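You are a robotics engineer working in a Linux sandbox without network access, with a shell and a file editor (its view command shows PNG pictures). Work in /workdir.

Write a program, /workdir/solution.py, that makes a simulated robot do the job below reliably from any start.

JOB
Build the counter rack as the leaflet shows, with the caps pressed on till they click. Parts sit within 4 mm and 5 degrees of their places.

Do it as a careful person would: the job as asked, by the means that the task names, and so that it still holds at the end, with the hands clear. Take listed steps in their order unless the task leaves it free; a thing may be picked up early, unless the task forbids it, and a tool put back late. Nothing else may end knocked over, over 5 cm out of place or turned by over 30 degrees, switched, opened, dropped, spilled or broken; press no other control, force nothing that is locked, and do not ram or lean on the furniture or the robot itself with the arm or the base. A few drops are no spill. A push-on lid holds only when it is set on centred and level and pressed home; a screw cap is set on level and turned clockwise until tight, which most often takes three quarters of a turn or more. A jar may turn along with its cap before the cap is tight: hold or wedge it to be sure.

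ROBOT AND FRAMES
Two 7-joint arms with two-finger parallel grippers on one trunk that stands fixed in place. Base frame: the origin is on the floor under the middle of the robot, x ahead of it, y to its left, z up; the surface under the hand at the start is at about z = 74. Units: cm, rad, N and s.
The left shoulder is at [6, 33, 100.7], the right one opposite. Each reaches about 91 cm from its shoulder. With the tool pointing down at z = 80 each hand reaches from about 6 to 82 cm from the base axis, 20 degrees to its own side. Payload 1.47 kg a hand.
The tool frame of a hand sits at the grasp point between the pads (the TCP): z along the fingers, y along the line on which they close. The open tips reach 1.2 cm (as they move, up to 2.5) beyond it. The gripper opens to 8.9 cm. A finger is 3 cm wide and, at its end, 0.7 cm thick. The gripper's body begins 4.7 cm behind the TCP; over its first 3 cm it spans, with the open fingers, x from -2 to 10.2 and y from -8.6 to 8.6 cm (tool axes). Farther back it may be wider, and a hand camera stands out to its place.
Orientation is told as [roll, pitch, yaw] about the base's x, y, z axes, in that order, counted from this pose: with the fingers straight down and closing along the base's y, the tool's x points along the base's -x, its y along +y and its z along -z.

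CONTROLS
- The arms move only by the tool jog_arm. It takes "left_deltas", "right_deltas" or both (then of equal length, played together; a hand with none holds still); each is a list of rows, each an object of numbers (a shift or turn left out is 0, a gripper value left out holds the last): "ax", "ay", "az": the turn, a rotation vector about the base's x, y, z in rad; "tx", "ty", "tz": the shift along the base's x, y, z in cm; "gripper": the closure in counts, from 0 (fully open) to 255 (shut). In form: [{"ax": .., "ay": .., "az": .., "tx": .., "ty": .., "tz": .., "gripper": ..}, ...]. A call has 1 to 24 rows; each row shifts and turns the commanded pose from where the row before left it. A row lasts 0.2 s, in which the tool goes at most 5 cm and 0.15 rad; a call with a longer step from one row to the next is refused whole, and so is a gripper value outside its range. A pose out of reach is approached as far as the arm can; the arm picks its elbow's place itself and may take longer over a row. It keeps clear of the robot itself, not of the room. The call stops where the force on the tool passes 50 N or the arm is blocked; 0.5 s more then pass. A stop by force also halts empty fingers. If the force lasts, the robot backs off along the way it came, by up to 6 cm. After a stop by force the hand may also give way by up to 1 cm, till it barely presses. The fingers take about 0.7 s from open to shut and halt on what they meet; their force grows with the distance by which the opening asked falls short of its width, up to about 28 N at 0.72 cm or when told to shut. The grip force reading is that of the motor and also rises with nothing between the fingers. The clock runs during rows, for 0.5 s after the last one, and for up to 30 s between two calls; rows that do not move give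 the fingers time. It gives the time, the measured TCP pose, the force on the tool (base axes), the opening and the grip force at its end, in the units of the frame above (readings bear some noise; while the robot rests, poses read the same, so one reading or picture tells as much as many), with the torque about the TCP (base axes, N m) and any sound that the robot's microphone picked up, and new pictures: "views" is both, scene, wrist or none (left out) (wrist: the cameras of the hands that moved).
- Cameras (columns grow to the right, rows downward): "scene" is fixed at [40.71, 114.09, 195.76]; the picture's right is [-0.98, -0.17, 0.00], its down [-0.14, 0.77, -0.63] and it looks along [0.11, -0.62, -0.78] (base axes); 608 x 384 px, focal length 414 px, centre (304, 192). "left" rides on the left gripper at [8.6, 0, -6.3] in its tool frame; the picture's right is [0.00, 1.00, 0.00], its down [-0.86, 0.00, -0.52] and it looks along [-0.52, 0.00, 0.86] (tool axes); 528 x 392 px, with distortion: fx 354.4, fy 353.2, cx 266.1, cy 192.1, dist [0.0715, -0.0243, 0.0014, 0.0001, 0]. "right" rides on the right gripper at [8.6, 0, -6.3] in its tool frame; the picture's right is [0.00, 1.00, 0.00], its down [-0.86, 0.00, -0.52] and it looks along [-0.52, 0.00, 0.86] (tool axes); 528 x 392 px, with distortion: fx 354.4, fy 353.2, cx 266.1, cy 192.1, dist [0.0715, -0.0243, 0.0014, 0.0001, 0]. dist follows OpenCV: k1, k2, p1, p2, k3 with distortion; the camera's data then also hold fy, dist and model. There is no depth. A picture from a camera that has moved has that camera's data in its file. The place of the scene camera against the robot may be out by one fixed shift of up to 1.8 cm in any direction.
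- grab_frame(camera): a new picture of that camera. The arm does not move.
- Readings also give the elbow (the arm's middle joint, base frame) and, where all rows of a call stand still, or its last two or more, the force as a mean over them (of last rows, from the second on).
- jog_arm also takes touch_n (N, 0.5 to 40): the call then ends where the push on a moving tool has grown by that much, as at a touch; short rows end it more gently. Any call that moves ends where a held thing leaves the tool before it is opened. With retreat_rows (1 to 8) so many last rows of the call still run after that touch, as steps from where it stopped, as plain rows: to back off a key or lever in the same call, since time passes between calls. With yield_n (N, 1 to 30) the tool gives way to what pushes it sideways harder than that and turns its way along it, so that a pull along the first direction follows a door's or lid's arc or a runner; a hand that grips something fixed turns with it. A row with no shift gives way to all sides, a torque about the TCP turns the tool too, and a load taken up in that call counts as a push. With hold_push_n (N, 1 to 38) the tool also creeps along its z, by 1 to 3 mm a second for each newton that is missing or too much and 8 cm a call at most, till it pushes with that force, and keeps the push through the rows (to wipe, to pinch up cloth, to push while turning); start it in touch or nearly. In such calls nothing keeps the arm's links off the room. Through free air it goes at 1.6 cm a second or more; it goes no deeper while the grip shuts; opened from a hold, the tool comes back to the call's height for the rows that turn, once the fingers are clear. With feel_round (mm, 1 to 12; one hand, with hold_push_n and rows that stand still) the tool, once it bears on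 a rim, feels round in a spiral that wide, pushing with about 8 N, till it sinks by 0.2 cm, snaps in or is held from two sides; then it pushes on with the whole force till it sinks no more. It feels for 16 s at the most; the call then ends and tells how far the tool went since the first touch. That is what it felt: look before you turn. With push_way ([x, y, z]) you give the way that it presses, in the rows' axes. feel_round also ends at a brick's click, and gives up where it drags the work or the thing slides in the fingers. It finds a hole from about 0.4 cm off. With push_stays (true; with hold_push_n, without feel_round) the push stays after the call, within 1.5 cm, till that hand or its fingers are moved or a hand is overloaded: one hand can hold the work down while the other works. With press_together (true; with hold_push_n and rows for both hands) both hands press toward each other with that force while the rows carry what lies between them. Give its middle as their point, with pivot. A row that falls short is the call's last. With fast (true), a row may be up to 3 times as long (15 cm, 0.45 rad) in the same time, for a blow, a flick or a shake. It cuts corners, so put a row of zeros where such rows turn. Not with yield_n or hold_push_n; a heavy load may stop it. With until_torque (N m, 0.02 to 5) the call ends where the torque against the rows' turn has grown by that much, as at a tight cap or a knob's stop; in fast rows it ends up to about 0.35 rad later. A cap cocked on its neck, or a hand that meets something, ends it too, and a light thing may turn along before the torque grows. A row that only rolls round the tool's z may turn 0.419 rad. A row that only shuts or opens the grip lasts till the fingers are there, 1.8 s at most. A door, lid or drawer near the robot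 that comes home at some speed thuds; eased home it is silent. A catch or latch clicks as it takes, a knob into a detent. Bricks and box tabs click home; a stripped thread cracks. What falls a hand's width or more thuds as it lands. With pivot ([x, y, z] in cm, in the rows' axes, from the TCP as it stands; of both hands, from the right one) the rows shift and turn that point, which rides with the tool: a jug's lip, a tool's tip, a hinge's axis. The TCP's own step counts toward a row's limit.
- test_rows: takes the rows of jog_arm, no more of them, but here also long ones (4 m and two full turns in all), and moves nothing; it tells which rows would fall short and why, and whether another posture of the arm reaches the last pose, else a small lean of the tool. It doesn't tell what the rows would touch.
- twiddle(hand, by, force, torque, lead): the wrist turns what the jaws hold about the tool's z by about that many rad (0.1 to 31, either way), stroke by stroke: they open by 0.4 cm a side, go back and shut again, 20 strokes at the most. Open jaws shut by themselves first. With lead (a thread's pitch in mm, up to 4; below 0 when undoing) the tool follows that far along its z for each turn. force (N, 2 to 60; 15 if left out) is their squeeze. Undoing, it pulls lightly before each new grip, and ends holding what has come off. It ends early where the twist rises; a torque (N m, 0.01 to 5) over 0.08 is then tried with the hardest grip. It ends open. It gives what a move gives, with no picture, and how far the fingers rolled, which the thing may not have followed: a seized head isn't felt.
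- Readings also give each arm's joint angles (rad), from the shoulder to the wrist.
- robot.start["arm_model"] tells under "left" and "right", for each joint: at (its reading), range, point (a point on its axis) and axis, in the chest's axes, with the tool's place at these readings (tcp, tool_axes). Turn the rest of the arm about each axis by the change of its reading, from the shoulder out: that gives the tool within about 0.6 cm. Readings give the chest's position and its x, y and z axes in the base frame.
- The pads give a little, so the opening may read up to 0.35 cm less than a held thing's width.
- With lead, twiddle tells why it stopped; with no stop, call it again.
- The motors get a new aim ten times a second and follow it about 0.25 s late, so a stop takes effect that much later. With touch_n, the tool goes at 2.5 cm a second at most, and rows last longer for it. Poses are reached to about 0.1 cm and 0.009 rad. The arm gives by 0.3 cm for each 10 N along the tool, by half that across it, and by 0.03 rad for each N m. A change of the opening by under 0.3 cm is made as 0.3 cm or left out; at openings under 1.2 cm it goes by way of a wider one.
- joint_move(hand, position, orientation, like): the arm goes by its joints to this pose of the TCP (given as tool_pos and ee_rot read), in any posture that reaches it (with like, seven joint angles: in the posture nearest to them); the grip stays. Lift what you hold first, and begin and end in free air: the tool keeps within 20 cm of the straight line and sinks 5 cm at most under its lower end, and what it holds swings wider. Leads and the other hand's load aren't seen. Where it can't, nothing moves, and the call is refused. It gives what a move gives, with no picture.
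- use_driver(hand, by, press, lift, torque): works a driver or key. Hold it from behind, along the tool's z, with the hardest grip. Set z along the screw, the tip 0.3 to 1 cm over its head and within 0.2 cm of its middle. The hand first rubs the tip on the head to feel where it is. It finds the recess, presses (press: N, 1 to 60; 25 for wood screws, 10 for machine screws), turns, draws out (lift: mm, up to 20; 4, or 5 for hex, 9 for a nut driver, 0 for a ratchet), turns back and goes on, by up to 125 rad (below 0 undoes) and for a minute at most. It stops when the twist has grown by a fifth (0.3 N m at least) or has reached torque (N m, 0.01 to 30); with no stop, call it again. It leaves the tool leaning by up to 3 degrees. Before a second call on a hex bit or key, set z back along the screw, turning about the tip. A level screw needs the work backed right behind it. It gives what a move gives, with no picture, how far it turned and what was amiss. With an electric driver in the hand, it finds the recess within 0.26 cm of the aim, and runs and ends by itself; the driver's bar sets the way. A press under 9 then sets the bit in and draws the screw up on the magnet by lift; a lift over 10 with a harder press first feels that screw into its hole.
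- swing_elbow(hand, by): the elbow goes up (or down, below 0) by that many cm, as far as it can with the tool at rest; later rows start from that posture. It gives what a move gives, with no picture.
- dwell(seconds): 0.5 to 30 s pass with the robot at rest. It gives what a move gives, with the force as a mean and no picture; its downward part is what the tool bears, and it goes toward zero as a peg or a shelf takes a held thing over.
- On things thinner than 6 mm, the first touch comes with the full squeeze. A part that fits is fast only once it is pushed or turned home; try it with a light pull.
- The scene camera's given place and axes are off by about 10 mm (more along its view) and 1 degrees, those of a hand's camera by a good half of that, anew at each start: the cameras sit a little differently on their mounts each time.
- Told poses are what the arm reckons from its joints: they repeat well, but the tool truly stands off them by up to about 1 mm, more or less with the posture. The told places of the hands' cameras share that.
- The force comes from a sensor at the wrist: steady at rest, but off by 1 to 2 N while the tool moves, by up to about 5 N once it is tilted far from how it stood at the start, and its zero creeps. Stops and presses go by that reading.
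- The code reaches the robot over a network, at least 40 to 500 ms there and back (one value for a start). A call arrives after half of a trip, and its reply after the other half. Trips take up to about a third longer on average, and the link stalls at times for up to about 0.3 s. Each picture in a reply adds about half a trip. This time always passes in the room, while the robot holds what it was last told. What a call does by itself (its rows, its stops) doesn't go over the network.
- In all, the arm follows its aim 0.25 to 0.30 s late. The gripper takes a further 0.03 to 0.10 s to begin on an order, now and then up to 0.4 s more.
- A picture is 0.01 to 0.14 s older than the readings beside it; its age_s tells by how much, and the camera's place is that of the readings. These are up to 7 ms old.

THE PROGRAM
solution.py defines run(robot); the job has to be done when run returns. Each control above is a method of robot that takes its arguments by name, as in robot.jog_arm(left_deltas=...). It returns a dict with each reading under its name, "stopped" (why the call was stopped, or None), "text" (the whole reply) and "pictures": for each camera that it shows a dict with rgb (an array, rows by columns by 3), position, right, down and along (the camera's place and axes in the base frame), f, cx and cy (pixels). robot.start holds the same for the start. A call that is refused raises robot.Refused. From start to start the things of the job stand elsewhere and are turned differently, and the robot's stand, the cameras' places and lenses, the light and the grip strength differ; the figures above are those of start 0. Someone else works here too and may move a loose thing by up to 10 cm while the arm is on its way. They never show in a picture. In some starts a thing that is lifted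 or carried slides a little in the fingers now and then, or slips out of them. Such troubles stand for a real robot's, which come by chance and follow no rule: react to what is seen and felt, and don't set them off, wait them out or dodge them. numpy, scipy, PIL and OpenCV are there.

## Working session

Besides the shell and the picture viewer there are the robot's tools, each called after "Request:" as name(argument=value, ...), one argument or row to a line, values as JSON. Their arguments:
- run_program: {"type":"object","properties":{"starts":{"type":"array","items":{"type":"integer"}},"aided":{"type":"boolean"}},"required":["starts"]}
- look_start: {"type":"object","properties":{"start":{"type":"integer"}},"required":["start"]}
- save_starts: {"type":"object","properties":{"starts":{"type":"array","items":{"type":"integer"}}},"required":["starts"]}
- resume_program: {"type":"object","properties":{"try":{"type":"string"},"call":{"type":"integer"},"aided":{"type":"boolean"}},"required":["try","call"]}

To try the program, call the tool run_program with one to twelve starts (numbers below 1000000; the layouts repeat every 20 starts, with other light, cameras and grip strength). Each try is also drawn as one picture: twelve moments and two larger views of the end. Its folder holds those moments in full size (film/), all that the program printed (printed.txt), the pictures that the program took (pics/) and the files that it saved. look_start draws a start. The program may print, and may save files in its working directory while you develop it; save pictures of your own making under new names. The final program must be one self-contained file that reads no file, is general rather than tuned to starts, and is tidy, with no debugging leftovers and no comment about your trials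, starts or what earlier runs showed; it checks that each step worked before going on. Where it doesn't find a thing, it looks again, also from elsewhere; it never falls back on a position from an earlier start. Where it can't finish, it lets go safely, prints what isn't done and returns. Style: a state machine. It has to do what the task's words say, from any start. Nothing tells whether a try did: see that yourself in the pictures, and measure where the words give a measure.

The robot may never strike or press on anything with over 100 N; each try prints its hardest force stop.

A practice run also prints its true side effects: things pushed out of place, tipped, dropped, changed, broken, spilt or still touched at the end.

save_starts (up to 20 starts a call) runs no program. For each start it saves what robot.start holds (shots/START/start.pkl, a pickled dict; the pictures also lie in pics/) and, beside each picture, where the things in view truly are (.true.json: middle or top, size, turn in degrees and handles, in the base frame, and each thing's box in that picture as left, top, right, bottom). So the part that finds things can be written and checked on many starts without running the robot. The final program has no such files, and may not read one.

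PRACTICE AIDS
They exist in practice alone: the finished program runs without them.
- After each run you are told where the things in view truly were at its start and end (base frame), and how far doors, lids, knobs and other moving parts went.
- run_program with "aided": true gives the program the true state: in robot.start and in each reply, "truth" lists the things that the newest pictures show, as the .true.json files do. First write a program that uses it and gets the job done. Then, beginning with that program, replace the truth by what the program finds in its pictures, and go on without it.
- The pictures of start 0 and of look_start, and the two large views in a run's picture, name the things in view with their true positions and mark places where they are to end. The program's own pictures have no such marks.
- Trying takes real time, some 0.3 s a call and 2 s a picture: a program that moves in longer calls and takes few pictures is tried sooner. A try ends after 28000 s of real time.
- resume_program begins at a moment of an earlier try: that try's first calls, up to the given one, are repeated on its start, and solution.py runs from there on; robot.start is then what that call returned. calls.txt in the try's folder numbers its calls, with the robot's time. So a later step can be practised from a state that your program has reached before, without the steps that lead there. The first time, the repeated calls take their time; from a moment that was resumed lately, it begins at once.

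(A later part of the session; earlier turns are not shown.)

Request:
run_program(
  starts=[0,1,2,4,5,8,9,13],
  aided=true,
)

```text
start 0: the program ran to its end; ended at 2171 s after 1091 calls; force stops 0; side effects: deck was dropped, not set down; beam was dropped, not set down; beam was dropped, not set down; picture: runs/023_start0/film.png
truly, at the start (base frame, cm): rack upright middle [61.4, 42.8, 84.7], turned 154.0 degrees; rack beam middle [66.7, -15.3, 75.1], turned -3.0 degrees; rack upright middle [41.8, 12.4, 84.7], turned -64.0 degrees; rack beam middle [67.8, -20.8, 75.1], turned 1.0 degrees; rack upright middle [63.7, 67.8, 75.7], turned 78.0 degrees; rack beam middle [69.0, -24.5, 75.1], turned 0.0 degrees; rack upright middle [90.3, 8.5, 84.7], turned -64.0 degrees; rack beam middle [67.7, -28.7, 75.1], turned -174.0 degrees; rack deck middle [69.8, 32.2, 75.4], turned 1.0 degrees; rack deck middle [54.2, -42.1, 75.4], turned -16.0 degrees; upright cap middle [54.7, 0.6, 74.9], turned 67.0 degrees; upright cap middle [44.5, 19.4, 74.9], turned -55.0 degrees; upright cap middle [49.5, -16.8, 74.9], turned 4.0 degrees; upright cap middle [56.7, 14.5, 74.9], turned -92.0 degrees; rack plinth middle [71.0, 5.0, 75.9], turned -90.0 degrees
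truly, at the end (base frame, cm): rack upright middle [77.6, -7.8, 85.9], turned 89.0 degrees; rack beam middle [64.6, 5.0, 91.8], turned 90.0 degrees; rack upright middle [77.5, 17.7, 85.9], turned -90.0 degrees; rack beam middle [77.6, 5.0, 91.8], turned -90.0 degrees; rack upright middle [64.5, -7.8, 85.9], turned 90.0 degrees; rack beam middle [64.6, 5.0, 81.3], turned 90.0 degrees; rack upright middle [64.5, 17.7, 85.9], turned -90.0 degrees; rack beam middle [77.6, 4.9, 81.3], turned -90.0 degrees; rack deck middle [71.7, 8.1, 95.3], turned 66.0 degrees; rack deck middle [71.1, 4.9, 83.0], turned 90.0 degrees; upright cap middle [54.7, 0.6, 74.9], turned 67.0 degrees; upright cap middle [44.5, 19.4, 74.9], turned -55.0 degrees; upright cap middle [49.5, -16.8, 74.9], turned 4.0 degrees; upright cap middle [56.7, 14.5, 74.9], turned -92.0 degrees
und: deck sup 0.22 n 131
SURVEY: not yet found: deck
[1045 2062s] RECOVER cpu 291
[1045 2062s] SURVEY cpu 291
[1046 2084s]     move L  -> [ 44.61  42.47 117.74] F [-0.7  0.8 -0.8] op 1.47  
[1047 2087s]     move R  -> [ 48.7  -58.07 115.23] F [0.1 0.2 0.9] op 1.52  
[1048 2089s]     move L  -> [ 38.22   5.07 119.7 ] F [-0.9  0.8 -0.3] op 1.47  
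[1050 2092s]     move L  -> [ 59.83   1.5  115.59] F [-1.3  0.7 -0.4] op 1.47  
[1052 2095s]     move L  -> [ 52.81   9.48 116.99] F [-1.   1.  -0.5] op 1.47  
[1053 2096s]     move L  -> [ 48.15  13.42 118.69] F [-0.9  0.8 -0.2] op 1.47  
[1054 2097s]     move L  -> [ 45.59  15.23 119.85] F [-0.7  1.   0. ] op 1.47  
[1055 2098s]     move L  -> [ 42.92  16.99 121.07] F [-0.7  1.  -0.2] op 1.47  
[1057 2101s]     move L  -> [ 48.21  18.43 119.75] F [-0.9  0.9 -0.1] op 1.47  
[1058 2102s]     move L  -> [ 53.16  19.97 118.75] F [-0.8  0.5 -0.3] op 1.47  
[1059 2104s]     move L  -> [ 61.47  22.5  117.06] F [-0.8  0.7  0. ] op 1.47  
[1061 2106s]     move L  -> [ 53.82  57.34 119.96] F [-1.2  0.7 -0.5] op 1.47  
[1063 2110s]     move L  -> [ 38.23  43.02 124.23] F [-1.1  0.9 -0.5] op 1.47  
[1065 2113s]     move R  -> [ 50.14 -28.62 118.1 ] F [0.4 0.5 0.7] op 1.52  
[1066 2116s]     move R  -> [ 34.66  -6.55 119.86] F [0.3 0.2 0.5] op 1.52  
[1068 2120s]     move R  -> [ 47.11  -7.24 116.78] F [0.3 0.5 0.3] op 1.52  
[1069 2123s]     move R  -> [ 56.6  -11.55 115.16] F [0.3 0.7 0.2] op 1.52  
[1071 2126s]     move R  -> [ 38.59 -19.03 120.77] F [0.1 0.4 0.3] op 1.52  
[1073 2129s]     move R  -> [ 64.89 -27.64 118.42] F [0.1 0.3 0.3] op 1.52  
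[1075 2131s]     move R  -> [ 59.14 -52.79 119.51] F [0.3 0.1 0.1] op 1.52  
[1077 2135s]     move R  -> [ 38.44 -42.17 123.17] F [-0.1  0.3  0.2] op 1.52  
[1079 2138s]     move L  -> [ 59.    31.4  114.99] F [-1.   1.2 -0.6] op 1.47  
[1080 2141s]     move L  -> [ 74.98  22.56 102.87] F [-1.3  0.9 -0.5] op 1.47  
[1082 2145s]     move R  -> [ 68.26   4.86 103.06] F [0.4 0.7 0.1] op 1.52  
[1084 2148s]     move L  -> [ 66.65  23.19 102.85] F [-1.4  1.  -0.3] op 1.47  
[1085 2148s]   stock [1049, 1085]
[1085 2148s] CHOOSE cpu 310
[1085 2148s] GIVE_UP cpu 310
Not done: upper deck, cap of the far left upright, cap of the far right upright, cap of the near left upright, cap of the near right upright.
[1085 2148s] LEAVE cpu 310
[1086 2169s]     move L  -> [ 41.65  39.52 116.93] F [-0.7  1.2 -0.5] op 1.47  
[1087 2171s]     move R  -> [ 44.34 -40.81 108.49] F [0.1 0.5 0.5] op 1.52

start 1: the program ran to its end; ended at 1854 s after 1198 calls; force stops 0; side effects: none; picture: runs/023_start1/film.png
truly, at the start (base frame, cm): rack upright middle [74.8, 52.6, 84.7], turned -8.0 degrees; rack beam middle [38.2, -2.7, 75.1], turned -7.0 degrees; rack upright middle [83.5, 16.2, 84.7], turned 126.0 degrees; rack beam middle [70.1, -23.6, 75.1], turned 11.0 degrees; rack upright middle [73.5, 29.2, 77.8], turned -178.0 degrees; rack beam middle [64.3, -29.0, 75.1], turned 0.0 degrees; rack upright middle [65.0, 53.3, 84.7], turned -45.0 degrees; rack beam middle [61.1, -34.4, 75.1], turned -8.0 degrees; rack deck middle [67.8, 28.3, 75.4], turned 2.0 degrees; rack deck middle [62.8, -50.7, 75.4], turned -154.0 degrees; upright cap middle [48.2, 4.4, 74.9], turned 114.0 degrees; upright cap middle [82.7, 9.8, 74.9], turned -126.0 degrees; upright cap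 middle [42.9, -27.2, 74.9], turned 75.0 degrees; upright cap middle [51.5, 14.4, 74.9], turned 54.0 degrees
truly, at the end (base frame, cm): rack upright middle [59.5, 12.8, 85.9], turned -90.0 degrees; rack beam middle [38.2, -2.7, 75.1], turned -7.0 degrees; rack upright middle [72.5, -12.8, 85.9], turned 90.0 degrees; rack beam middle [70.1, -23.6, 75.1], turned 11.0 degrees; rack upright middle [72.5, 12.8, 85.9], turned -91.0 degrees; rack beam middle [64.3, -29.0, 75.1], turned 0.0 degrees; rack upright middle [76.6, -4.5, 75.6], turned -178.0 degrees; rack beam middle [61.1, -34.4, 75.1], turned -8.0 degrees; rack deck middle [67.8, 28.3, 75.4], turned 2.0 degrees; rack deck middle [62.8, -50.7, 75.4], turned -154.0 degrees; upright cap middle [48.2, 4.4, 74.9], turned 114.0 degrees; upright cap middle [48.8, 31.8, 74.9], turned -35.0 degrees; upright cap middle [42.9, -27.2, 74.9], turned 75.0 degrees; upright cap middle [51.5, 14.4, 74.9], turned 54.0 degrees
ove L  -> [ 51.15  25.22 120.17] F [ 0.1 -0.4  0. ] op 1.48  
[1158 1798s]     move L  -> [ 41.96   3.84 119.89] F [-0.2  0.   0.4] op 1.48  
[1160 1800s]     move L  -> [ 62.92   6.8  112.99] F [0.2 0.1 1.2] op 1.48  
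[1162 1802s]     move L  -> [ 54.72  24.03 117.17] F [-0.2 -0.2  0.3] op 1.48  
[1163 1803s]     move L  -> [ 47.56  30.34 120.84] F [-0.5 -0.4  0.8] op 1.48  
[1164 1804s]     move L  -> [ 43.34  32.64 122.78] F [-0.3 -0.2  0.6] op 1.48  
[1165 1805s]     move L  -> [ 38.87  34.54 124.69] F [-0.3 -0.1  0.2] op 1.48  
[1167 1806s]     move L  -> [ 42.21  35.27 122.21] F [ 0.1 -0.2  0.1] op 1.48  
[1168 1807s]     move L  -> [ 45.26  36.09 120.12] F [-0.2 -0.3  0.7] op 1.48  
[1169 1808s]     move L  -> [ 51.36  37.11 117.31] F [-0.2 -0.1  0.3] op 1.48  
[1170 1811s]     move L  -> [ 62.93  32.22 117.46] F [-0.5  1.   0.3] op 1.48  
[1172 1813s]     move L  -> [ 49.54  53.22 116.8 ] F [-0.5  0.6  0.2] op 1.48  
[1174 1816s]     move L  -> [ 33.03  44.28 120.82] F [-0.1  0.3  0.2] op 1.48  
[1176 1818s]     move R  -> [ 48.16 -28.5  116.37] F [-1.2 -0.4  0.7] op 1.51  
[1177 1821s]     move R  -> [ 42.37 -10.86 119.47] F [-1.  -0.7  0.7] op 1.51  
[1179 1824s]     move R  -> [ 59.29 -10.86 116.46] F [-1.2 -0.6  0.9] op 1.51  
[1181 1826s]     move R  -> [ 42.3  -25.55 122.24] F [-1.1 -0.4  0.8] op 1.51  
[1183 1828s]     move R  -> [ 58.22 -33.94 119.62] F [-0.9 -0.4  1. ] op 1.51  
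[1185 1830s]     move R  -> [ 50.88 -61.55 116.64] F [-0.7 -0.7  1. ] op 1.51  
[1187 1833s]     move R  -> [ 40.72 -52.58 120.71] F [-1.  -0.4  1. ] op 1.51  
[1189 1835s]     move L  -> [ 57.78  39.12 115.33] F [0.  0.6 0.4] op 1.48  
[1190 1838s]     move L  -> [ 70.69   5.3  103.92] F [-0.4  0.6  0.8] op 1.48  
[1192 1840s]     move R  -> [ 74.5  -13.44 102.35] F [-0.9 -0.3  1.1] op 1.51  
[1194 1843s]     move L  -> [ 65.94   4.58 107.27] F [-0.6  0.5  0.4] op 1.48  
[1195 1845s]     move L  -> [ 68.07   1.27 102.62] F [-0.1 -0.1  0.4] op 1.48  
[1196 1845s]   stock [1159, 1196] u[77.3 -4.7 75.3][ 0.4 -0.9  0. ]
[1196 1845s] GIVE_UP cpu 262
Not done: near right upright, lower far beam, lower near beam, lower deck, upper far beam, upper near beam, upper deck, cap of the far left upright, cap of the far right upright, cap of the near left upright, cap of the near right upright.
[1196 1845s] LEAVE cpu 262
[1197 1852s]     move L  -> [ 49.03  57.66 115.07] F [-0.1  0.2  0.1] op 1.48  
[1198 1854s]     move R  -> [ 43.79 -39.78 123.39] F [ 0.1 -0.6  1. ] op 1.51

start 2: the program ran to its end; ended at 2861 s after 1465 calls; force stops 0; side effects: none; picture: runs/023_start2/film.png
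truly, at the start (base frame, cm): rack upright middle [82.3, 33.4, 84.7], turned -22.0 degrees; rack beam middle [66.3, -19.9, 75.1], turned 6.0 degrees; rack upright middle [47.9, 32.3, 84.7], turned -95.0 degrees; rack beam middle [36.1, -11.9, 75.1], turned -85.0 degrees; rack upright middle [79.5, 40.5, 84.7], turned 111.0 degrees; rack beam middle [65.1, -25.4, 75.1], turned -1.0 degrees; rack upright middle [58.0, 35.4, 77.8], turned 164.0 degrees; rack beam middle [55.5, -30.6, 75.1], turned -3.0 degrees; rack deck middle [64.9, 31.3, 75.4], turned -6.0 degrees; rack deck middle [45.7, -48.3, 75.4], turned 44.0 degrees; upright cap middle [42.3, 46.9, 74.9], turned 127.0 degrees; upright cap middle [51.9, 4.3, 74.9], turned -161.0 degrees; upright cap middle [49.2, 14.0, 74.9], turned 159.0 degrees; upright cap middle [85.4, 9.3, 74.9], turned -180.0 degrees; rack plinth middle [66.0, 5.0, 75.9], turned -90.0 degrees
truly, at the end (base frame, cm): rack upright middle [59.5, 17.8, 85.9], turned -90.0 degrees; rack beam middle [59.5, 4.9, 91.8], turned 90.0 degrees; rack upright middle [72.5, -7.8, 85.9], turned 90.0 degrees; rack beam middle [72.5, 5.0, 81.3], turned -90.0 degrees; rack upright middle [59.5, -7.8, 85.9], turned 90.0 degrees; rack upright middle [72.5, 17.7, 85.9], turned -90.0 degrees; rack beam middle [72.5, 4.9, 91.8], turned 90.0 degrees; rack deck middle [66.1, 12.9, 95.7], turned 51.0 degrees; rack deck middle [66.1, 4.9, 83.0], turned 90.0 degrees; upright cap middle [51.9, 4.3, 74.9], turned -161.0 degrees; upright cap middle [49.2, 14.0, 74.9], turned 159.0 degrees; upright cap middle [44.0, -4.2, 74.9], turned -36.0 degrees
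> [ 38.6   22.89 125.57] F [2.4 0.  0.7] op 1.48  
[1428 2790s]     move L  -> [ 41.86  22.37 124.76] F [ 2.3 -0.1  0.9] op 1.48  
[1429 2792s]     move L  -> [ 45.01  22.2  123.87] F [1.4 0.1 1. ] op 1.48  
[1430 2794s]     move L  -> [ 51.11  22.23 122.26] F [2.1 0.  1.1] op 1.48  
[1431 2796s]     move L  -> [ 61.66  24.78 119.99] F [2.  0.4 0.6] op 1.48  
[1433 2799s]     move L  -> [ 51.85  51.21 115.85] F [ 1.8 -0.2  0.8] op 1.48  
[1435 2803s]     move L  -> [ 31.51  45.65 124.39] F [ 1.9 -0.2  0.8] op 1.48  
[1437 2807s]     move R  -> [ 37.25 -15.23 118.74] F [-0.6 -0.4 -0.4] op 1.51  
[1439 2811s]     move R  -> [ 63.53  -8.44 116.05] F [-0.6 -0.2 -0.1] op 1.51  
[1441 2814s]     move R  -> [ 53.9  -17.11 118.57] F [-0.5 -0.1 -0.1] op 1.51  
[1442 2816s]     move R  -> [ 47.68 -21.67 120.09] F [-0.4 -0.1  0.1] op 1.51  
[1443 2817s]     move R  -> [ 44.28 -24.1  120.88] F [-0.6  0.  -0.4] op 1.51  
[1444 2819s]     move R  -> [ 40.67 -26.44 121.78] F [-0.7 -0.5  0.1] op 1.51  
[1446 2821s]     move R  -> [ 44.22 -27.12 120.94] F [-0.3 -0.3 -0.4] op 1.51  
[1447 2822s]     move R  -> [ 47.8  -27.89 120.14] F [-0.4 -0.5 -0.3] op 1.51  
[1448 2824s]     move R  -> [ 54.46 -29.63 119.26] F [-0.5 -0.3 -0.2] op 1.51  
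[1449 2826s]     move R  -> [ 66.26 -32.05 119.68] F [-0.8 -0.4 -0.3] op 1.51  
[1451 2829s]     move R  -> [ 51.52 -58.55 119.44] F [-0.6 -0.1 -0.1] op 1.51  
[1453 2832s]     move R  -> [ 45.39 -56.   118.54] F [-0.7 -0.5 -0.2] op 1.51  
[1454 2835s]     move R  -> [ 39.17 -52.76 118.89] F [-0.4 -0.3 -0.3] op 1.51  
[1456 2840s]     move L  -> [ 48.82  35.96 111.93] F [2.  0.1 1.2] op 1.48  
[1457 2844s]     move L  -> [ 54.56  13.07 102.49] F [ 1.6 -0.1  0.9] op 1.48  
[1459 2848s]     move R  -> [ 70.12   1.39 103.22] F [-0.6 -0.3  0.1] op 1.51  
[1461 2851s]     move L  -> [ 66.36  27.08 112.72] F [1.4 0.  0.5] op 1.48  
[1462 2853s]     move L  -> [ 70.11  27.14 102.59] F [1.6 0.  1.1] op 1.48  
[1463 2853s]   stock [1421, 1463] d[66.  13.  96.5][-0.2 -0.1 -1. ]
[1463 2853s] CHOOSE cpu 239
[1463 2853s] !! CHOOSE the deck is out of reach sup 0.52 n 904
CHOOSE: the deck is out of reach
[1463 2853s] GIVE_UP cpu 239
Not done: upper deck, cap of the far left upright, cap of the far right upright, cap of the near left upright, cap of the near right upright.
[1463 2853s] LEAVE cpu 239
[1464 2859s]     move L  -> [ 42.63  56.57 115.09] F [1.5 0.1 0.8] op 1.48  
[1465 2861s]     move R  -> [ 47.06 -45.57 111.32] F [-0.9 -0.4 -0.2] op 1.51

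start 4: the program ran to its end; ended at 1583 s after 826 calls; force stops 0; side effects: none; picture: runs/023_start4/film.png
truly, at the start (base frame, cm): rack upright middle [84.7, 40.2, 84.7], turned 102.0 degrees; rack beam middle [58.1, -30.4, 75.1], turned -1.0 degrees; rack upright middle [36.7, 13.2, 84.7], turned -73.0 degrees; rack beam middle [63.6, -36.3, 75.1], turned -1.0 degrees; rack upright middle [52.2, 40.9, 84.7], turned -82.0 degrees; rack beam middle [63.3, -40.2, 75.1], turned 2.0 degrees; rack upright middle [44.5, 25.8, 84.7], turned -139.0 degrees; rack beam middle [59.7, -44.5, 75.1], turned -1.0 degrees; rack deck middle [74.5, 16.0, 75.4], turned 2.0 degrees; rack deck middle [51.9, -56.3, 75.4], turned 178.0 degrees; upright cap middle [46.2, 7.5, 74.9], turned 121.0 degrees; upright cap middle [84.8, -16.9, 74.9], turned 170.0 degrees; upright cap middle [52.4, 1.1, 74.9], turned -80.0 degrees; upright cap middle [50.5, -12.0, 74.9], turned -171.0 degrees; rack plinth middle [66.0, -10.0, 75.9], turned -90.0 degrees
truly, at the end (base frame, cm): rack upright middle [59.5, -22.7, 86.0], turned 90.0 degrees; rack beam middle [58.1, -30.6, 75.1], turned -1.0 degrees; rack upright middle [72.5, 2.8, 85.9], turned -90.0 degrees; rack beam middle [63.6, -36.3, 75.1], turned -1.0 degrees; rack upright middle [59.5, 2.8, 85.9], turned -90.0 degrees; rack beam middle [59.5, -10.0, 81.3], turned -90.0 degrees; rack upright middle [72.5, -22.8, 85.9], turned 89.0 degrees; rack beam middle [72.6, -10.0, 81.3], turned 90.0 degrees; rack deck middle [47.9, 52.6, 75.4], turned 30.0 degrees; rack deck middle [62.3, -19.2, 82.9], turned -84.0 degrees; upright cap middle [46.2, 7.5, 74.9], turned 121.0 degrees; upright cap middle [88.6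, -9.6, 74.9], turned -175.0 degrees; upright cap middle [52.4, 1.1, 74.9], turned -80.0 degrees; upright cap middle [50.5, -12.0, 74.9], turned -171.0 degrees
 move L  -> [47.03 58.66 85.84] F [ 0.3  0.3 -0.3] op 1.4  
[805 1544s]     jog L G143 -> [47.02 58.68 85.85] F [ 0.3  0.3 -0.6] op 3.88  
[806 1544s]   loose deck [0.02 0.05 0.  ] [ 0.  0. -0.] sup 0.79 n 107 err [0.06 0.04 0.  ] tilt 0.0/0
[807 1547s]     jog L [-0.47 -0.21 -3.15 -0.    0.   -0.  ] -> [46.52 58.45 82.66] F [ 0.   0.1 -0.3] op 3.88  
[808 1550s]     jog L [-0.74 -0.38 -4.73 -0.    0.   -0.  ] -> [45.8  58.06 77.9 ] F [ 0.1  0.2 -0.3] op 3.88  
[809 1551s]     jog L G255 -> [45.79 58.09 77.94] F [-0.8  0.2  0. ] op 0.28  
[810 1554s]     jog L [ 0.   0.   4.5 -0.   0.  -0. ] -> [45.73 58.02 82.43] F [ 0.2  0.2 -2.8] op 0.32  
[810 1554s] ROUTE cpu 172
[810 1554s] SET_DOWN cpu 172
[810 1554s]   put left table [48.19 52.84 74.  ] cost 0.3 drop 0.0 z [-0.15 -0.09 -0.98]
[811 1557s]     move L  -> [44.88 59.13 83.95] F [ 0.5  0.3 -2.8] op 0.32  
[812 1559s]     move R  -> [ 59.18  -6.54 106.42] F [-0.7  0.   0. ] op 1.48  
[813 1561s]     move R  -> [ 43.21  28.97 105.16] F [-0.6  0.   0.3] op 1.48  
[815 1564s]     move R  -> [ 46.99  27.88 102.57] F [-0.8 -0.4  0.4] op 1.48  
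[817 1564s]   load [814, 816] 817 [ 0.06  0.17 -0.34] [ 1.7  0.9 -0.1] sup 0.53 n 132
[817 1564s]   work [ 0.13  0.2  -0.29] [ 1.7  0.9 -0.2] err [ 0.35  0.2  -0.08] tilt 1.9/1
[818 1567s]     jog L [-0.22 -0.1   0.04 -0.03 -0.01  0.  ] -> [44.66 59.01 83.95] F [ 0.   0.2 -2.7] op 0.32  
[819 1569s]     jog L [ 0.   0.  -4.5 -0.  -0.  -0. ] -> [44.58 59.04 79.42] F [ 0.1  0.3 -2.8] op 0.32  
[820 1572s]     jog L [ 0.   0.  -1.8 -0.   0.  -0. ] -> [44.63 58.99 77.95] F [ 0.3  0.3 -2.6] op 0.32 STOP stopped in row 6 (left hand) 
[820 1572s]   settle True height -0.05 -> -0.05 to end [0.04 0.03 0.05] [-0.2  0.   0.2]
[821 1573s]     jog L G214 -> [44.65 59.01 77.96] F [ 0.1  0.1 -0.2] op 1.4  
[822 1577s]     jog L [1.09 0.94 7.87 0.   0.   0.  ] -> [45.75 59.97 85.78] F [ 0.1  0.1 -0.6] op 1.4  
[823 1577s]   loose deck [-0.17 -0.14  0.  ] [ 0.   0.  -0.1] sup 0.79 n 102 err [0.11 0.1  0.  ] tilt 0.0/0
[823 1577s] GIVE_UP cpu 176
Not done: lower deck, upper far beam, upper near beam, upper deck, cap of the far left upright, cap of the far right upright, cap of the near left upright, cap of the near right upright.
[823 1577s] LEAVE cpu 176
[824 1579s]     move L  -> [ 38.79  49.86 113.14] F [ 0.2 -0.2 -0.2] op 1.4  
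[825 1581s]     move R  -> [ 57.76  -0.25 110.91] F [-0.4 -0.1 -0.1] op 1.48  
[826 1583s]     move R  -> [ 44.31 -43.31 117.47] F [-0.7  0.1 -0.1] op 1.48

start 5: the program ran to its end; ended at 2871 s after 1747 calls; force stops 0; side effects: beam was dropped, not set down; deck was dropped, not set down; beam was dropped, not set down; beam was dropped, not set down; picture: runs/023_start5/film.png
truly, at the start (base frame, cm): rack upright middle [45.5, 48.8, 84.7], turned 130.0 degrees; rack beam middle [64.5, -20.2, 75.1], turned 1.0 degrees; rack upright middle [88.9, 31.3, 84.7], turned -83.0 degrees; rack beam middle [64.3, -24.9, 75.1], turned -7.0 degrees; rack upright middle [92.5, 47.5, 84.7], turned 81.0 degrees; rack beam middle [57.0, -30.3, 75.1], turned 1.0 degrees; rack upright middle [59.6, 63.1, 75.7], turned 90.0 degrees; rack beam middle [54.9, -36.0, 75.1], turned -175.0 degrees; rack deck middle [68.2, 26.5, 75.4], turned -1.0 degrees; rack deck middle [63.8, -52.3, 75.4], turned 123.0 degrees; upright cap middle [46.1, -16.6, 74.9], turned -40.0 degrees; upright cap middle [50.7, 33.7, 74.9], turned -39.0 degrees; upright cap middle [53.5, 23.7, 74.9], turned -173.0 degrees; upright cap middle [42.6, 2.3, 74.9], turned -87.0 degrees
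truly, at the end (base frame, cm): 
.5 -0.5  0.1] op 1.49  
[1711 2810s]     move R  -> [ 47.63 -42.08 109.44] F [ 0.5 -1.   0.9] op 1.52  
[1712 2812s]     move L  -> [ 41.84  28.93 119.23] F [-0.9 -0.7 -0.1] op 1.49  
[1713 2815s]     move L  -> [ 33.28   6.32 119.73] F [-0.5 -0.5  0.5] op 1.49  
[1715 2818s]     move L  -> [ 46.79   5.08 116.75] F [-0.5 -0.4 -0.4] op 1.49  
[1716 2820s]     move L  -> [ 57.39   7.91 114.88] F [-0.6 -0.5 -0.8] op 1.49  
[1718 2823s]     move L  -> [ 35.72  26.39 125.47] F [-0.7 -0.5 -0.1] op 1.49  
[1720 2827s]     move L  -> [ 69.85  24.38 118.43] F [-0.5 -0.7 -0.4] op 1.49  
[1722 2829s]     move L  -> [ 56.25  64.51 115.89] F [-0.3 -0.6  0.4] op 1.49  
[1724 2834s]     move L  -> [ 38.83  46.01 120.68] F [-0.6 -0.4  0.3] op 1.49  
[1726 2836s]     move R  -> [ 34.4   -9.22 118.9 ] F [ 1.  -0.4  1.6] op 1.52  
[1728 2840s]     move R  -> [ 58.36  -3.75 114.6 ] F [ 0.7 -0.6  1.2] op 1.52  
[1730 2842s]     move R  -> [ 34.55 -18.77 125.24] F [ 0.7 -0.7  1.5] op 1.52  
[1732 2845s]     move R  -> [ 62.93 -34.02 115.4 ] F [ 0.6 -0.6  1.6] op 1.52  
[1734 2847s]     move R  -> [ 58.04 -59.14 116.27] F [ 0.7 -0.6  1.1] op 1.52  
[1736 2851s]     move R  -> [ 40.52 -47.64 120.84] F [ 0.8 -0.6  0.9] op 1.52  
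[1738 2853s]     move L  -> [ 43.52   6.02 104.19] F [-0.5 -0.2  0.2] op 1.49  
[1740 2856s]     move R  -> [ 47.76 -29.84 112.52] F [ 0.4 -1.2  1.1] op 1.52  
[1741 2859s]     move R  -> [ 45.95  -9.96 103.48] F [ 0.5 -1.   1.2] op 1.52  
[1743 2861s]     move L  -> [ 44.14  15.41 104.99] F [-0.6 -0.7 -0.2] op 1.49  
[1744 2863s]     move L  -> [ 41.82   5.87 104.29] F [-0.8 -0.3 -0.3] op 1.49  
[1745 2863s]   faint cap [53.58 23.8  74.9 ] [1714, 1717, 1719, 1721, 1723, 1725, 1727, 1729, 1731, 1733, 1735, 1737, 1739, 1742, 1745] sup 0.00 n 0 
[1745 2863s]   faint cap [53.58 23.8  74.9 ] [1714, 1717, 1719, 1721, 1723, 1725, 1727, 1729, 1731, 1733, 1735, 1737, 1739, 1742, 1745] sup 0.00 n 0 
[1745 2863s]   stock [1714, 1745] d[43.4 -4.7 75.4][ 0. -0. -1.]
[1745 2863s] CHOOSE cpu 284
[1745 2863s] !! CHOOSE the deck is out of reach sup 0.64 n 443
CHOOSE: the deck is out of reach
[1745 2863s] RECOVER cpu 284
[1745 2863s] GIVE_UP cpu 284
Not done: upper deck, cap of the far left upright, cap of the far right upright, cap of the near left upright, cap of the near right upright.
[1745 2863s] LEAVE cpu 284
[1746 2868s]     move L  -> [ 48.47  39.77 111.31] F [-0.9 -0.8  0. ] op 1.49  
[1747 2871s]     move R  -> [ 47.74 -48.64 110.67] F [ 0.8 -1.3  1.2] op 1.52

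start 8: the program ran to its end; ended at 1582 s after 1001 calls; force stops 0; side effects: none; picture: runs/023_start8/film.png
truly, at the start (base frame, cm): rack upright middle [72.5, 46.5, 84.7], turned 129.0 degrees; rack beam middle [62.6, -26.2, 75.1], turned 0.0 degrees; rack upright middle [61.9, 41.6, 85.5], turned 73.0 degrees; rack beam middle [59.1, -30.4, 75.1], turned 0.0 degrees; rack upright middle [81.8, 13.7, 84.7], turned 151.0 degrees; rack beam middle [50.3, -44.4, 75.1], turned -178.0 degrees; rack upright middle [75.4, 36.7, 84.7], turned 162.0 degrees; rack beam middle [60.4, -39.0, 75.1], turned -1.0 degrees; rack deck middle [59.5, 23.9, 75.4], turned 2.0 degrees; rack deck middle [68.4, -60.1, 75.4], turned 21.0 degrees; upright cap middle [39.4, -10.8, 74.9], turned -74.0 degrees; upright cap middle [86.1, -0.9, 74.9], turned 63.0 degrees; upright cap middle [48.3, -15.4, 74.9], turned -37.0 degrees; upright cap middle [39.6, -20.5, 74.9], turned -104.0 degrees; upright holder middle [54.4, 41.5, 75.5], turned -110.0 degrees; rack plinth middle [66.0, -5.0, 75.9], turned -90.0 degrees
truly, at the end (base frame, cm): rack upright middle [86.5, 21.0, 75.0], turned 112.0 degrees; rack beam middle [62.6, -26.2, 75.1], turned 0.0 degrees; rack upright middle [72.5, 7.8, 85.9], turned -91.0 degrees; rack beam middle [59.1, -30.4, 75.1], turned 0.0 degrees; rack upright middle [59.5, 7.8, 85.9], turned -90.0 degrees; rack beam middle [50.3, -44.4, 75.1], turned -178.0 degrees; rack upright middle [72.5, -17.8, 85.9], turned 91.0 degrees; rack beam middle [60.4, -39.0, 75.1], turned -1.0 degrees; rack deck middle [59.5, 23.9, 75.4], turned 2.0 degrees; rack deck middle [68.4, -60.1, 75.4], turned 21.0 degrees; upright cap middle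 [39.4, -10.8, 74.9], turned -74.0 degrees; upright cap middle [45.1, 7.6, 74.9], turned 122.0 degrees; upright cap middle [48.3, -15.4, 74.9], turned -37.0 degrees; upright cap middle [39.6, -20.5, 74.9], turned -104.0 degrees; upright holder middle [54.4, 41.5, 75.5], turned -110.0 degrees
E cpu 154
[963 1517s] !! CHOOSE the upright is out of reach sup 0.68 n 1106
CHOOSE: the upright is out of reach
[963 1517s] RECOVER cpu 155
[963 1517s] SURVEY cpu 155
[964 1524s]     move L  -> [ 47.48  43.67 111.43] F [-0.3 -0.3 -0.1] op 1.48  
[965 1525s]     move R  -> [ 39.06 -49.32 116.84] F [ 0.3 -0.5  0.1] op 1.51  
[966 1528s]     move L  -> [ 43.84   9.78 117.45] F [-0.2 -0.7 -0.1] op 1.48  
[968 1531s]     move L  -> [ 56.52  13.35 113.11] F [ 0.5 -1.9  0.6] op 1.48  
[970 1533s]     move L  -> [ 44.08  31.28 124.82] F [-0.3 -1.2  0.1] op 1.48  
[972 1536s]     move L  -> [ 70.44  34.27 118.14] F [-0.5 -0.7  0.2] op 1.48  
[974 1540s]     move L  -> [ 54.28  61.78 121.12] F [-0.1 -0.5  0.2] op 1.48  
[976 1543s]     move L  -> [ 43.23  55.28 124.61] F [-0.1 -1.2  0.3] op 1.48  
[977 1546s]     move L  -> [ 32.72  48.23 122.75] F [ 0.2 -0.8  0.2] op 1.48  
[979 1549s]     move R  -> [ 45.19 -17.67 117.93] F [ 0.3 -0.6 -0.2] op 1.51  
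[981 1552s]     move R  -> [ 56.76  -8.29 112.44] F [ 0.2 -0.5 -0.2] op 1.51  
[983 1554s]     move R  -> [ 53.01 -17.03 117.08] F [ 0.1 -0.5  0.1] op 1.51  
[984 1556s]     move R  -> [ 48.45 -22.88 119.5 ] F [ 0.2 -0.3 -0.4] op 1.51  
[985 1557s]     move R  -> [ 45.65 -25.98 120.87] F [-0.2 -0.2  0.1] op 1.51  
[986 1558s]     move R  -> [ 42.38 -29.01 122.25] F [-0.2 -0.6 -0.3] op 1.51  
[988 1559s]     move R  -> [ 45.03 -29.31 121.16] F [ 0.5 -0.2 -0.4] op 1.57  
[989 1560s]     move R  -> [ 47.55 -29.67 120.26] F [ 0.2 -0.7 -0.4] op 1.51  
[990 1562s]     move R  -> [ 52.41 -30.12 119.07] F [ 0.7 -0.9 -0.3] op 1.51  
[991 1563s]     move R  -> [ 61.01 -29.31 119.75] F [ 0.  -0.3  0.1] op 1.51  
[993 1566s]     move R  -> [ 52.94 -54.95 116.5 ] F [ 0.3 -0.4 -0.2] op 1.51  
[995 1569s]     move R  -> [ 45.4  -52.86 117.56] F [ 0.1 -0.9 -0.3] op 1.51  
[996 1572s]     move R  -> [ 36.79 -49.89 119.78] F [ 0.3 -0.7 -0.4] op 1.51  
[998 1574s]     move L  -> [ 74.44  26.7  102.38] F [ 0.1 -1.   0.4] op 1.48  
[999 1574s]   stock [967, 999] u[86.9 20.4 75. ][-0.  1. -0.]
[999 1574s] GIVE_UP cpu 159
Not done: near right upright, lower far beam, lower near beam, lower deck, upper far beam, upper near beam, upper deck, cap of the far left upright, cap of the far right upright, cap of the near left upright, cap of the near right upright.
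[999 1574s] LEAVE cpu 159
[1000 1580s]     move L  -> [ 46.57  40.65 114.17] F [-0.5 -0.4  0.1] op 1.48  
[1001 1582s]     move R  -> [ 38.99 -53.53 119.45] F [ 0.6 -0.3  0.2] op 1.51

start 9: the program ran to its end; ended at 1670 s after 900 calls; force stops 0; side effects: none; picture: runs/023_start9/film.png
truly, at the start (base frame, cm): rack upright middle [90.6, 49.9, 84.7], turned 93.0 degrees; rack beam middle [61.7, -9.6, 75.1], turned -1.0 degrees; rack upright middle [42.3, 58.9, 84.7], turned 124.0 degrees; rack beam middle [63.1, -14.9, 75.1], turned -1.0 degrees; rack upright middle [61.4, 64.5, 84.7], turned -10.0 degrees; rack beam middle [64.0, -19.5, 75.1], turned 0.0 degrees; rack upright middle [58.9, 35.5, 84.7], turned 106.0 degrees; rack beam middle [62.0, -23.5, 75.1], turned -2.0 degrees; rack deck middle [79.8, 38.4, 75.4], turned 6.0 degrees; rack deck middle [61.7, -40.2, 75.4], turned 52.0 degrees; upright cap middle [52.6, 13.3, 74.9], turned 173.0 degrees; upright cap middle [52.5, 1.4, 74.9], turned -122.0 degrees; upright cap middle [44.8, 25.3, 74.9], turned 52.0 degrees; upright cap middle [43.0, -13.4, 74.9], turned 122.0 degrees; rack plinth middle [66.0, 10.0, 75.9], turned -90.0 degrees
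truly, at the end (base frame, cm): rack upright middle [59.5, -2.8, 85.9], turned 90.0 degrees; rack beam middle [60.6, -15.1, 75.1], turned -29.0 degrees; rack upright middle [72.5, 22.8, 85.9], turned -90.0 degrees; rack beam middle [72.5, 10.0, 81.3], turned -90.0 degrees; rack upright middle [59.5, 22.8, 85.9], turned -91.0 degrees; rack beam middle [59.5, 10.0, 81.3], turned 90.0 degrees; rack upright middle [72.5, -2.8, 85.9], turned 90.0 degrees; rack beam middle [62.0, -23.5, 75.1], turned -2.0 degrees; rack deck middle [79.8, 38.4, 75.4], turned 6.0 degrees; rack deck middle [53.4, 59.1, 76.9], turned -137.0 degrees; upright cap middle [52.6, 13.3, 74.9], turned 173.0 degrees; upright cap middle [52.5, 1.4, 74.9], turned -122.0 degrees; upright cap middle [44.8, 25.3, 74.9], turned 52.0 degrees; upright cap middle [43.0, -13.4, 74.9], turned 122.0 degrees
to set the deck down sup 0.33 n 139
SET_DOWN: there is no spot to set the deck down
[880 1632s] RECOVER cpu 261
[880 1632s] ROUTE cpu 261
[880 1632s] SET_DOWN cpu 261
[880 1632s] !! SET_DOWN there is no spot to set the deck down sup 0.33 n 139
SET_DOWN: there is no spot to set the deck down
[880 1632s] RECOVER cpu 262
[880 1632s] ROUTE cpu 262
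[880 1632s] SET_DOWN cpu 262
[880 1632s] !! SET_DOWN there is no spot to set the deck down sup 0.33 n 139
SET_DOWN: there is no spot to set the deck down
[880 1632s] RECOVER cpu 262
[880 1632s] SURVEY cpu 262
[881 1639s]     move R  -> [ 34.95 -41.38 121.16] F [ 0.8  0.2 -0.2] op 1.5  
[882 1641s]     move R  -> [ 36.26 -10.14 119.53] F [ 0.6 -0.5 -0.3] op 1.5  
[884 1644s]     move R  -> [ 62.18  -9.85 116.38] F [ 1.3 -0.2 -0.8] op 1.5  
[886 1646s]     move R  -> [ 40.51 -25.97 121.99] F [ 0.2 -0.2 -1.2] op 1.5  
[888 1649s]     move R  -> [ 58.83 -33.69 117.42] F [ 1.3 -0.4 -0.6] op 1.5  
[890 1652s]     move R  -> [ 50.94 -60.78 119.3 ] F [ 2.3 -0.1  0.1] op 1.5  
[892 1655s]     move R  -> [ 31.72 -43.   122.35] F [ 2.4 -0.3 -0.4] op 1.5  
[893 1655s]   faint cap [ 43.   -13.56  74.9 ] [883, 885, 887, 889, 891, 893] sup 0.00 n 0 
[893 1655s]   stock [883, 893]
[893 1655s] ROUTE cpu 266
[893 1655s] SET_DOWN cpu 266
[893 1655s] !! SET_DOWN there is no spot to set the deck down sup 0.33 n 139
SET_DOWN: there is no spot to set the deck down
[893 1655s] RECOVER cpu 267
[893 1655s] GIVE_UP cpu 267
Not done: lower deck, upper far beam, upper near beam, upper deck, cap of the far left upright, cap of the far right upright, cap of the near left upright, cap of the near right upright.
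[893 1655s] !! GIVE_UP there is no spot to set the deck down sup 0.33 n 139
GIVE_UP: there is no spot to set the deck down
[893 1655s] LET_GO cpu 267
[894 1659s]     jog L [  0.     0.   -11.66   0.     0.     0.  ] -> [ 64.22 -15.9   81.7 ] F [ 1.3  0.3 -3.4] op 0.31 STOP stopped in row 6 (left hand) 
[895 1660s]     jog L G215 -> [ 64.29 -15.98  81.68] F [ 2.9  0.1 -3.1] op 1.39  
[896 1663s]     jog L [ 0.08 -0.03  3.93 -0.01  0.   -0.01] -> [ 64.37 -15.98  85.55] F [ 3.  -0.1 -4.5] op 1.39  
[896 1663s] LEAVE cpu 267
[897 1664s]     move L  -> [ 66.33 -15.89  98.33] F [ 3.  -0.3 -6.6] op 1.39  
[898 1666s]     move L  -> [ 65.51  24.81 119.2 ] F [ 2.1  0.2 -3.8] op 1.39  heard: thud
[899 1668s]     move L  -> [ 46.47  43.34 115.15] F [-0.5  0.2 -0.3] op 1.39  
[900 1670s]     move R  -> [ 36.86 -44.31 122.78] F [ 0.5  0.1 -0.4] op 1.5

start 13: the program ran to its end; ended at 2378 s after 1292 calls; force stops 0; side effects: none; picture: runs/023_start13/film.png
truly, at the start (base frame, cm): rack upright middle [50.2, 40.7, 84.7], turned -125.0 degrees; rack beam middle [42.0, -32.1, 75.1], turned -80.0 degrees; rack upright middle [86.6, 26.8, 84.7], turned 178.0 degrees; rack beam middle [64.0, -35.0, 75.1], turned 0.0 degrees; rack upright middle [32.3, 2.1, 84.7], turned -145.0 degrees; rack beam middle [63.8, -39.6, 75.1], turned -5.0 degrees; rack upright middle [68.5, 44.7, 84.7], turned 19.0 degrees; rack beam middle [62.7, -45.8, 75.1], turned -6.0 degrees; rack deck middle [69.0, 19.2, 75.4], turned 9.0 degrees; rack deck middle [51.0, -59.0, 75.4], turned 176.0 degrees; upright cap middle [62.3, -30.8, 74.9], turned 96.0 degrees; upright cap middle [48.6, 10.3, 74.9], turned 143.0 degrees; upright cap middle [39.4, 11.5, 74.9], turned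 -81.0 degrees; upright cap middle [42.3, 0.9, 74.9], turned 88.0 degrees; upright holder middle [65.5, 33.0, 75.5], turned -90.0 degrees
truly, at the end (base frame, cm): rack upright middle [59.5, -22.8, 85.9], turned 89.0 degrees; rack beam middle [72.6, -10.0, 81.3], turned -90.0 degrees; rack upright middle [59.5, 2.8, 85.9], turned -89.0 degrees; rack beam middle [64.0, -35.0, 75.1], turned 0.0 degrees; rack upright middle [72.5, 2.8, 85.9], turned -90.0 degrees; rack beam middle [67.4, -37.0, 75.1], turned -1.0 degrees; rack upright middle [72.5, -22.8, 85.9], turned 90.0 degrees; rack deck middle [68.9, 19.0, 75.4], turned 10.0 degrees; rack deck middle [66.1, -10.1, 83.0], turned -90.0 degrees; upright cap middle [62.3, -30.8, 74.9], turned 96.0 degrees; upright cap middle [48.6, 10.3, 74.9], turned 143.0 degrees; upright cap middle [39.4, 11.5, 74.9], turned -81.0 degrees; upright cap middle [42.3, 0.9, 74.9], turned 88.0 degrees
R  -> [ 59.77 -45.45 102.19] F [-0.2  0.6  0. ] op 1.47  
[1253 2311s]   stock [1228, 1253] b[ 67.4 -37.   75.1]
[1253 2311s] CHOOSE cpu 249
[1253 2311s] !! CHOOSE the beam is out of reach sup 0.71 n 365
CHOOSE: the beam is out of reach
[1253 2311s] RECOVER cpu 253
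[1253 2311s] SURVEY cpu 253
[1254 2320s]     move L  -> [ 45.38  38.88 118.17] F [ 0.   0.4 -1.3] op 1.52  
[1255 2321s]     move R  -> [ 45.17 -38.37 124.01] F [-0.3  0.7 -0.2] op 1.47  
[1256 2323s]     move L  -> [ 36.64   8.95 119.44] F [ 0.9  0.3 -1.9] op 1.52  
[1258 2326s]     move L  -> [ 53.15   2.22 114.69] F [ 0.3  1.2 -0.8] op 1.52  
[1260 2329s]     move L  -> [ 41.96  15.91 125.23] F [ 0.6  0.8 -1.6] op 1.52  
[1262 2331s]     move L  -> [ 61.58  28.18 117.27] F [ 0.3  0.8 -1.8] op 1.52  
[1264 2334s]     move L  -> [ 50.03  62.6  116.25] F [ 0.3  1.4 -1. ] op 1.52  
[1266 2337s]     move L  -> [ 45.36  54.92 116.96] F [ 0.4  1.4 -0.8] op 1.52  
[1267 2340s]     move L  -> [ 38.28  48.61 118.78] F [ 0.2  1.2 -1.2] op 1.52  
[1269 2342s]     move R  -> [ 38.38  -6.27 118.22] F [-0.4  0.9 -0.1] op 1.47  
[1271 2344s]     move R  -> [ 61.    -9.26 119.  ] F [-0.1  0.8 -0.5] op 1.47  
[1273 2347s]     move R  -> [ 47.07 -23.33 123.45] F [-0.2  0.3 -0.4] op 1.47  
[1275 2349s]     move R  -> [ 60.39 -21.42 115.17] F [-0.3  0.7 -0.1] op 1.47  
[1277 2351s]     move R  -> [ 59.95 -42.73 110.64] F [-0.3  0.7 -0.2] op 1.47  
[1278 2353s]     move R  -> [ 57.39 -62.92 118.35] F [-0.3  0.4 -0.5] op 1.47  
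[1280 2356s]     move R  -> [ 42.42 -56.85 121.62] F [-0.2  0.6 -0.4] op 1.47  
[1281 2359s]     move R  -> [ 30.25 -47.01 120.77] F [-0.1  0.5 -0.4] op 1.47  
[1283 2362s]     move L  -> [ 63.65  19.45 117.16] F [ 0.1  1.5 -1. ] op 1.52  
[1284 2364s]     move L  -> [ 55.98 -26.62 104.  ] F [ 0.2  2.1 -0.5] op 1.52  
[1286 2367s]     move R  -> [ 55.93 -49.25 101.75] F [-0.2  0.2 -0.9] op 1.47  
[1288 2369s]     move L  -> [ 57.68 -27.23 102.34] F [-0.2  1.7 -0.8] op 1.52  
[1289 2369s]   stock [1257, 1289] b[ 64.  -35.   75.1]
[1289 2369s] GIVE_UP cpu 256
Not done: upper far beam, upper near beam, upper deck, cap of the far left upright, cap of the far right upright, cap of the near left upright, cap of the near right upright.
[1289 2369s] LEAVE cpu 256
[1290 2374s]     move L  -> [ 70.78  19.55 108.68] F [ 0.3  1.  -0.7] op 1.52  
[1291 2375s]     move L  -> [ 48.19  57.67 111.86] F [-0.1  0.5 -1.4] op 1.52  
[1292 2377s]     move R  -> [ 37.87 -57.35 112.83] F [-0.4  0.6 -0.2] op 1.47
```

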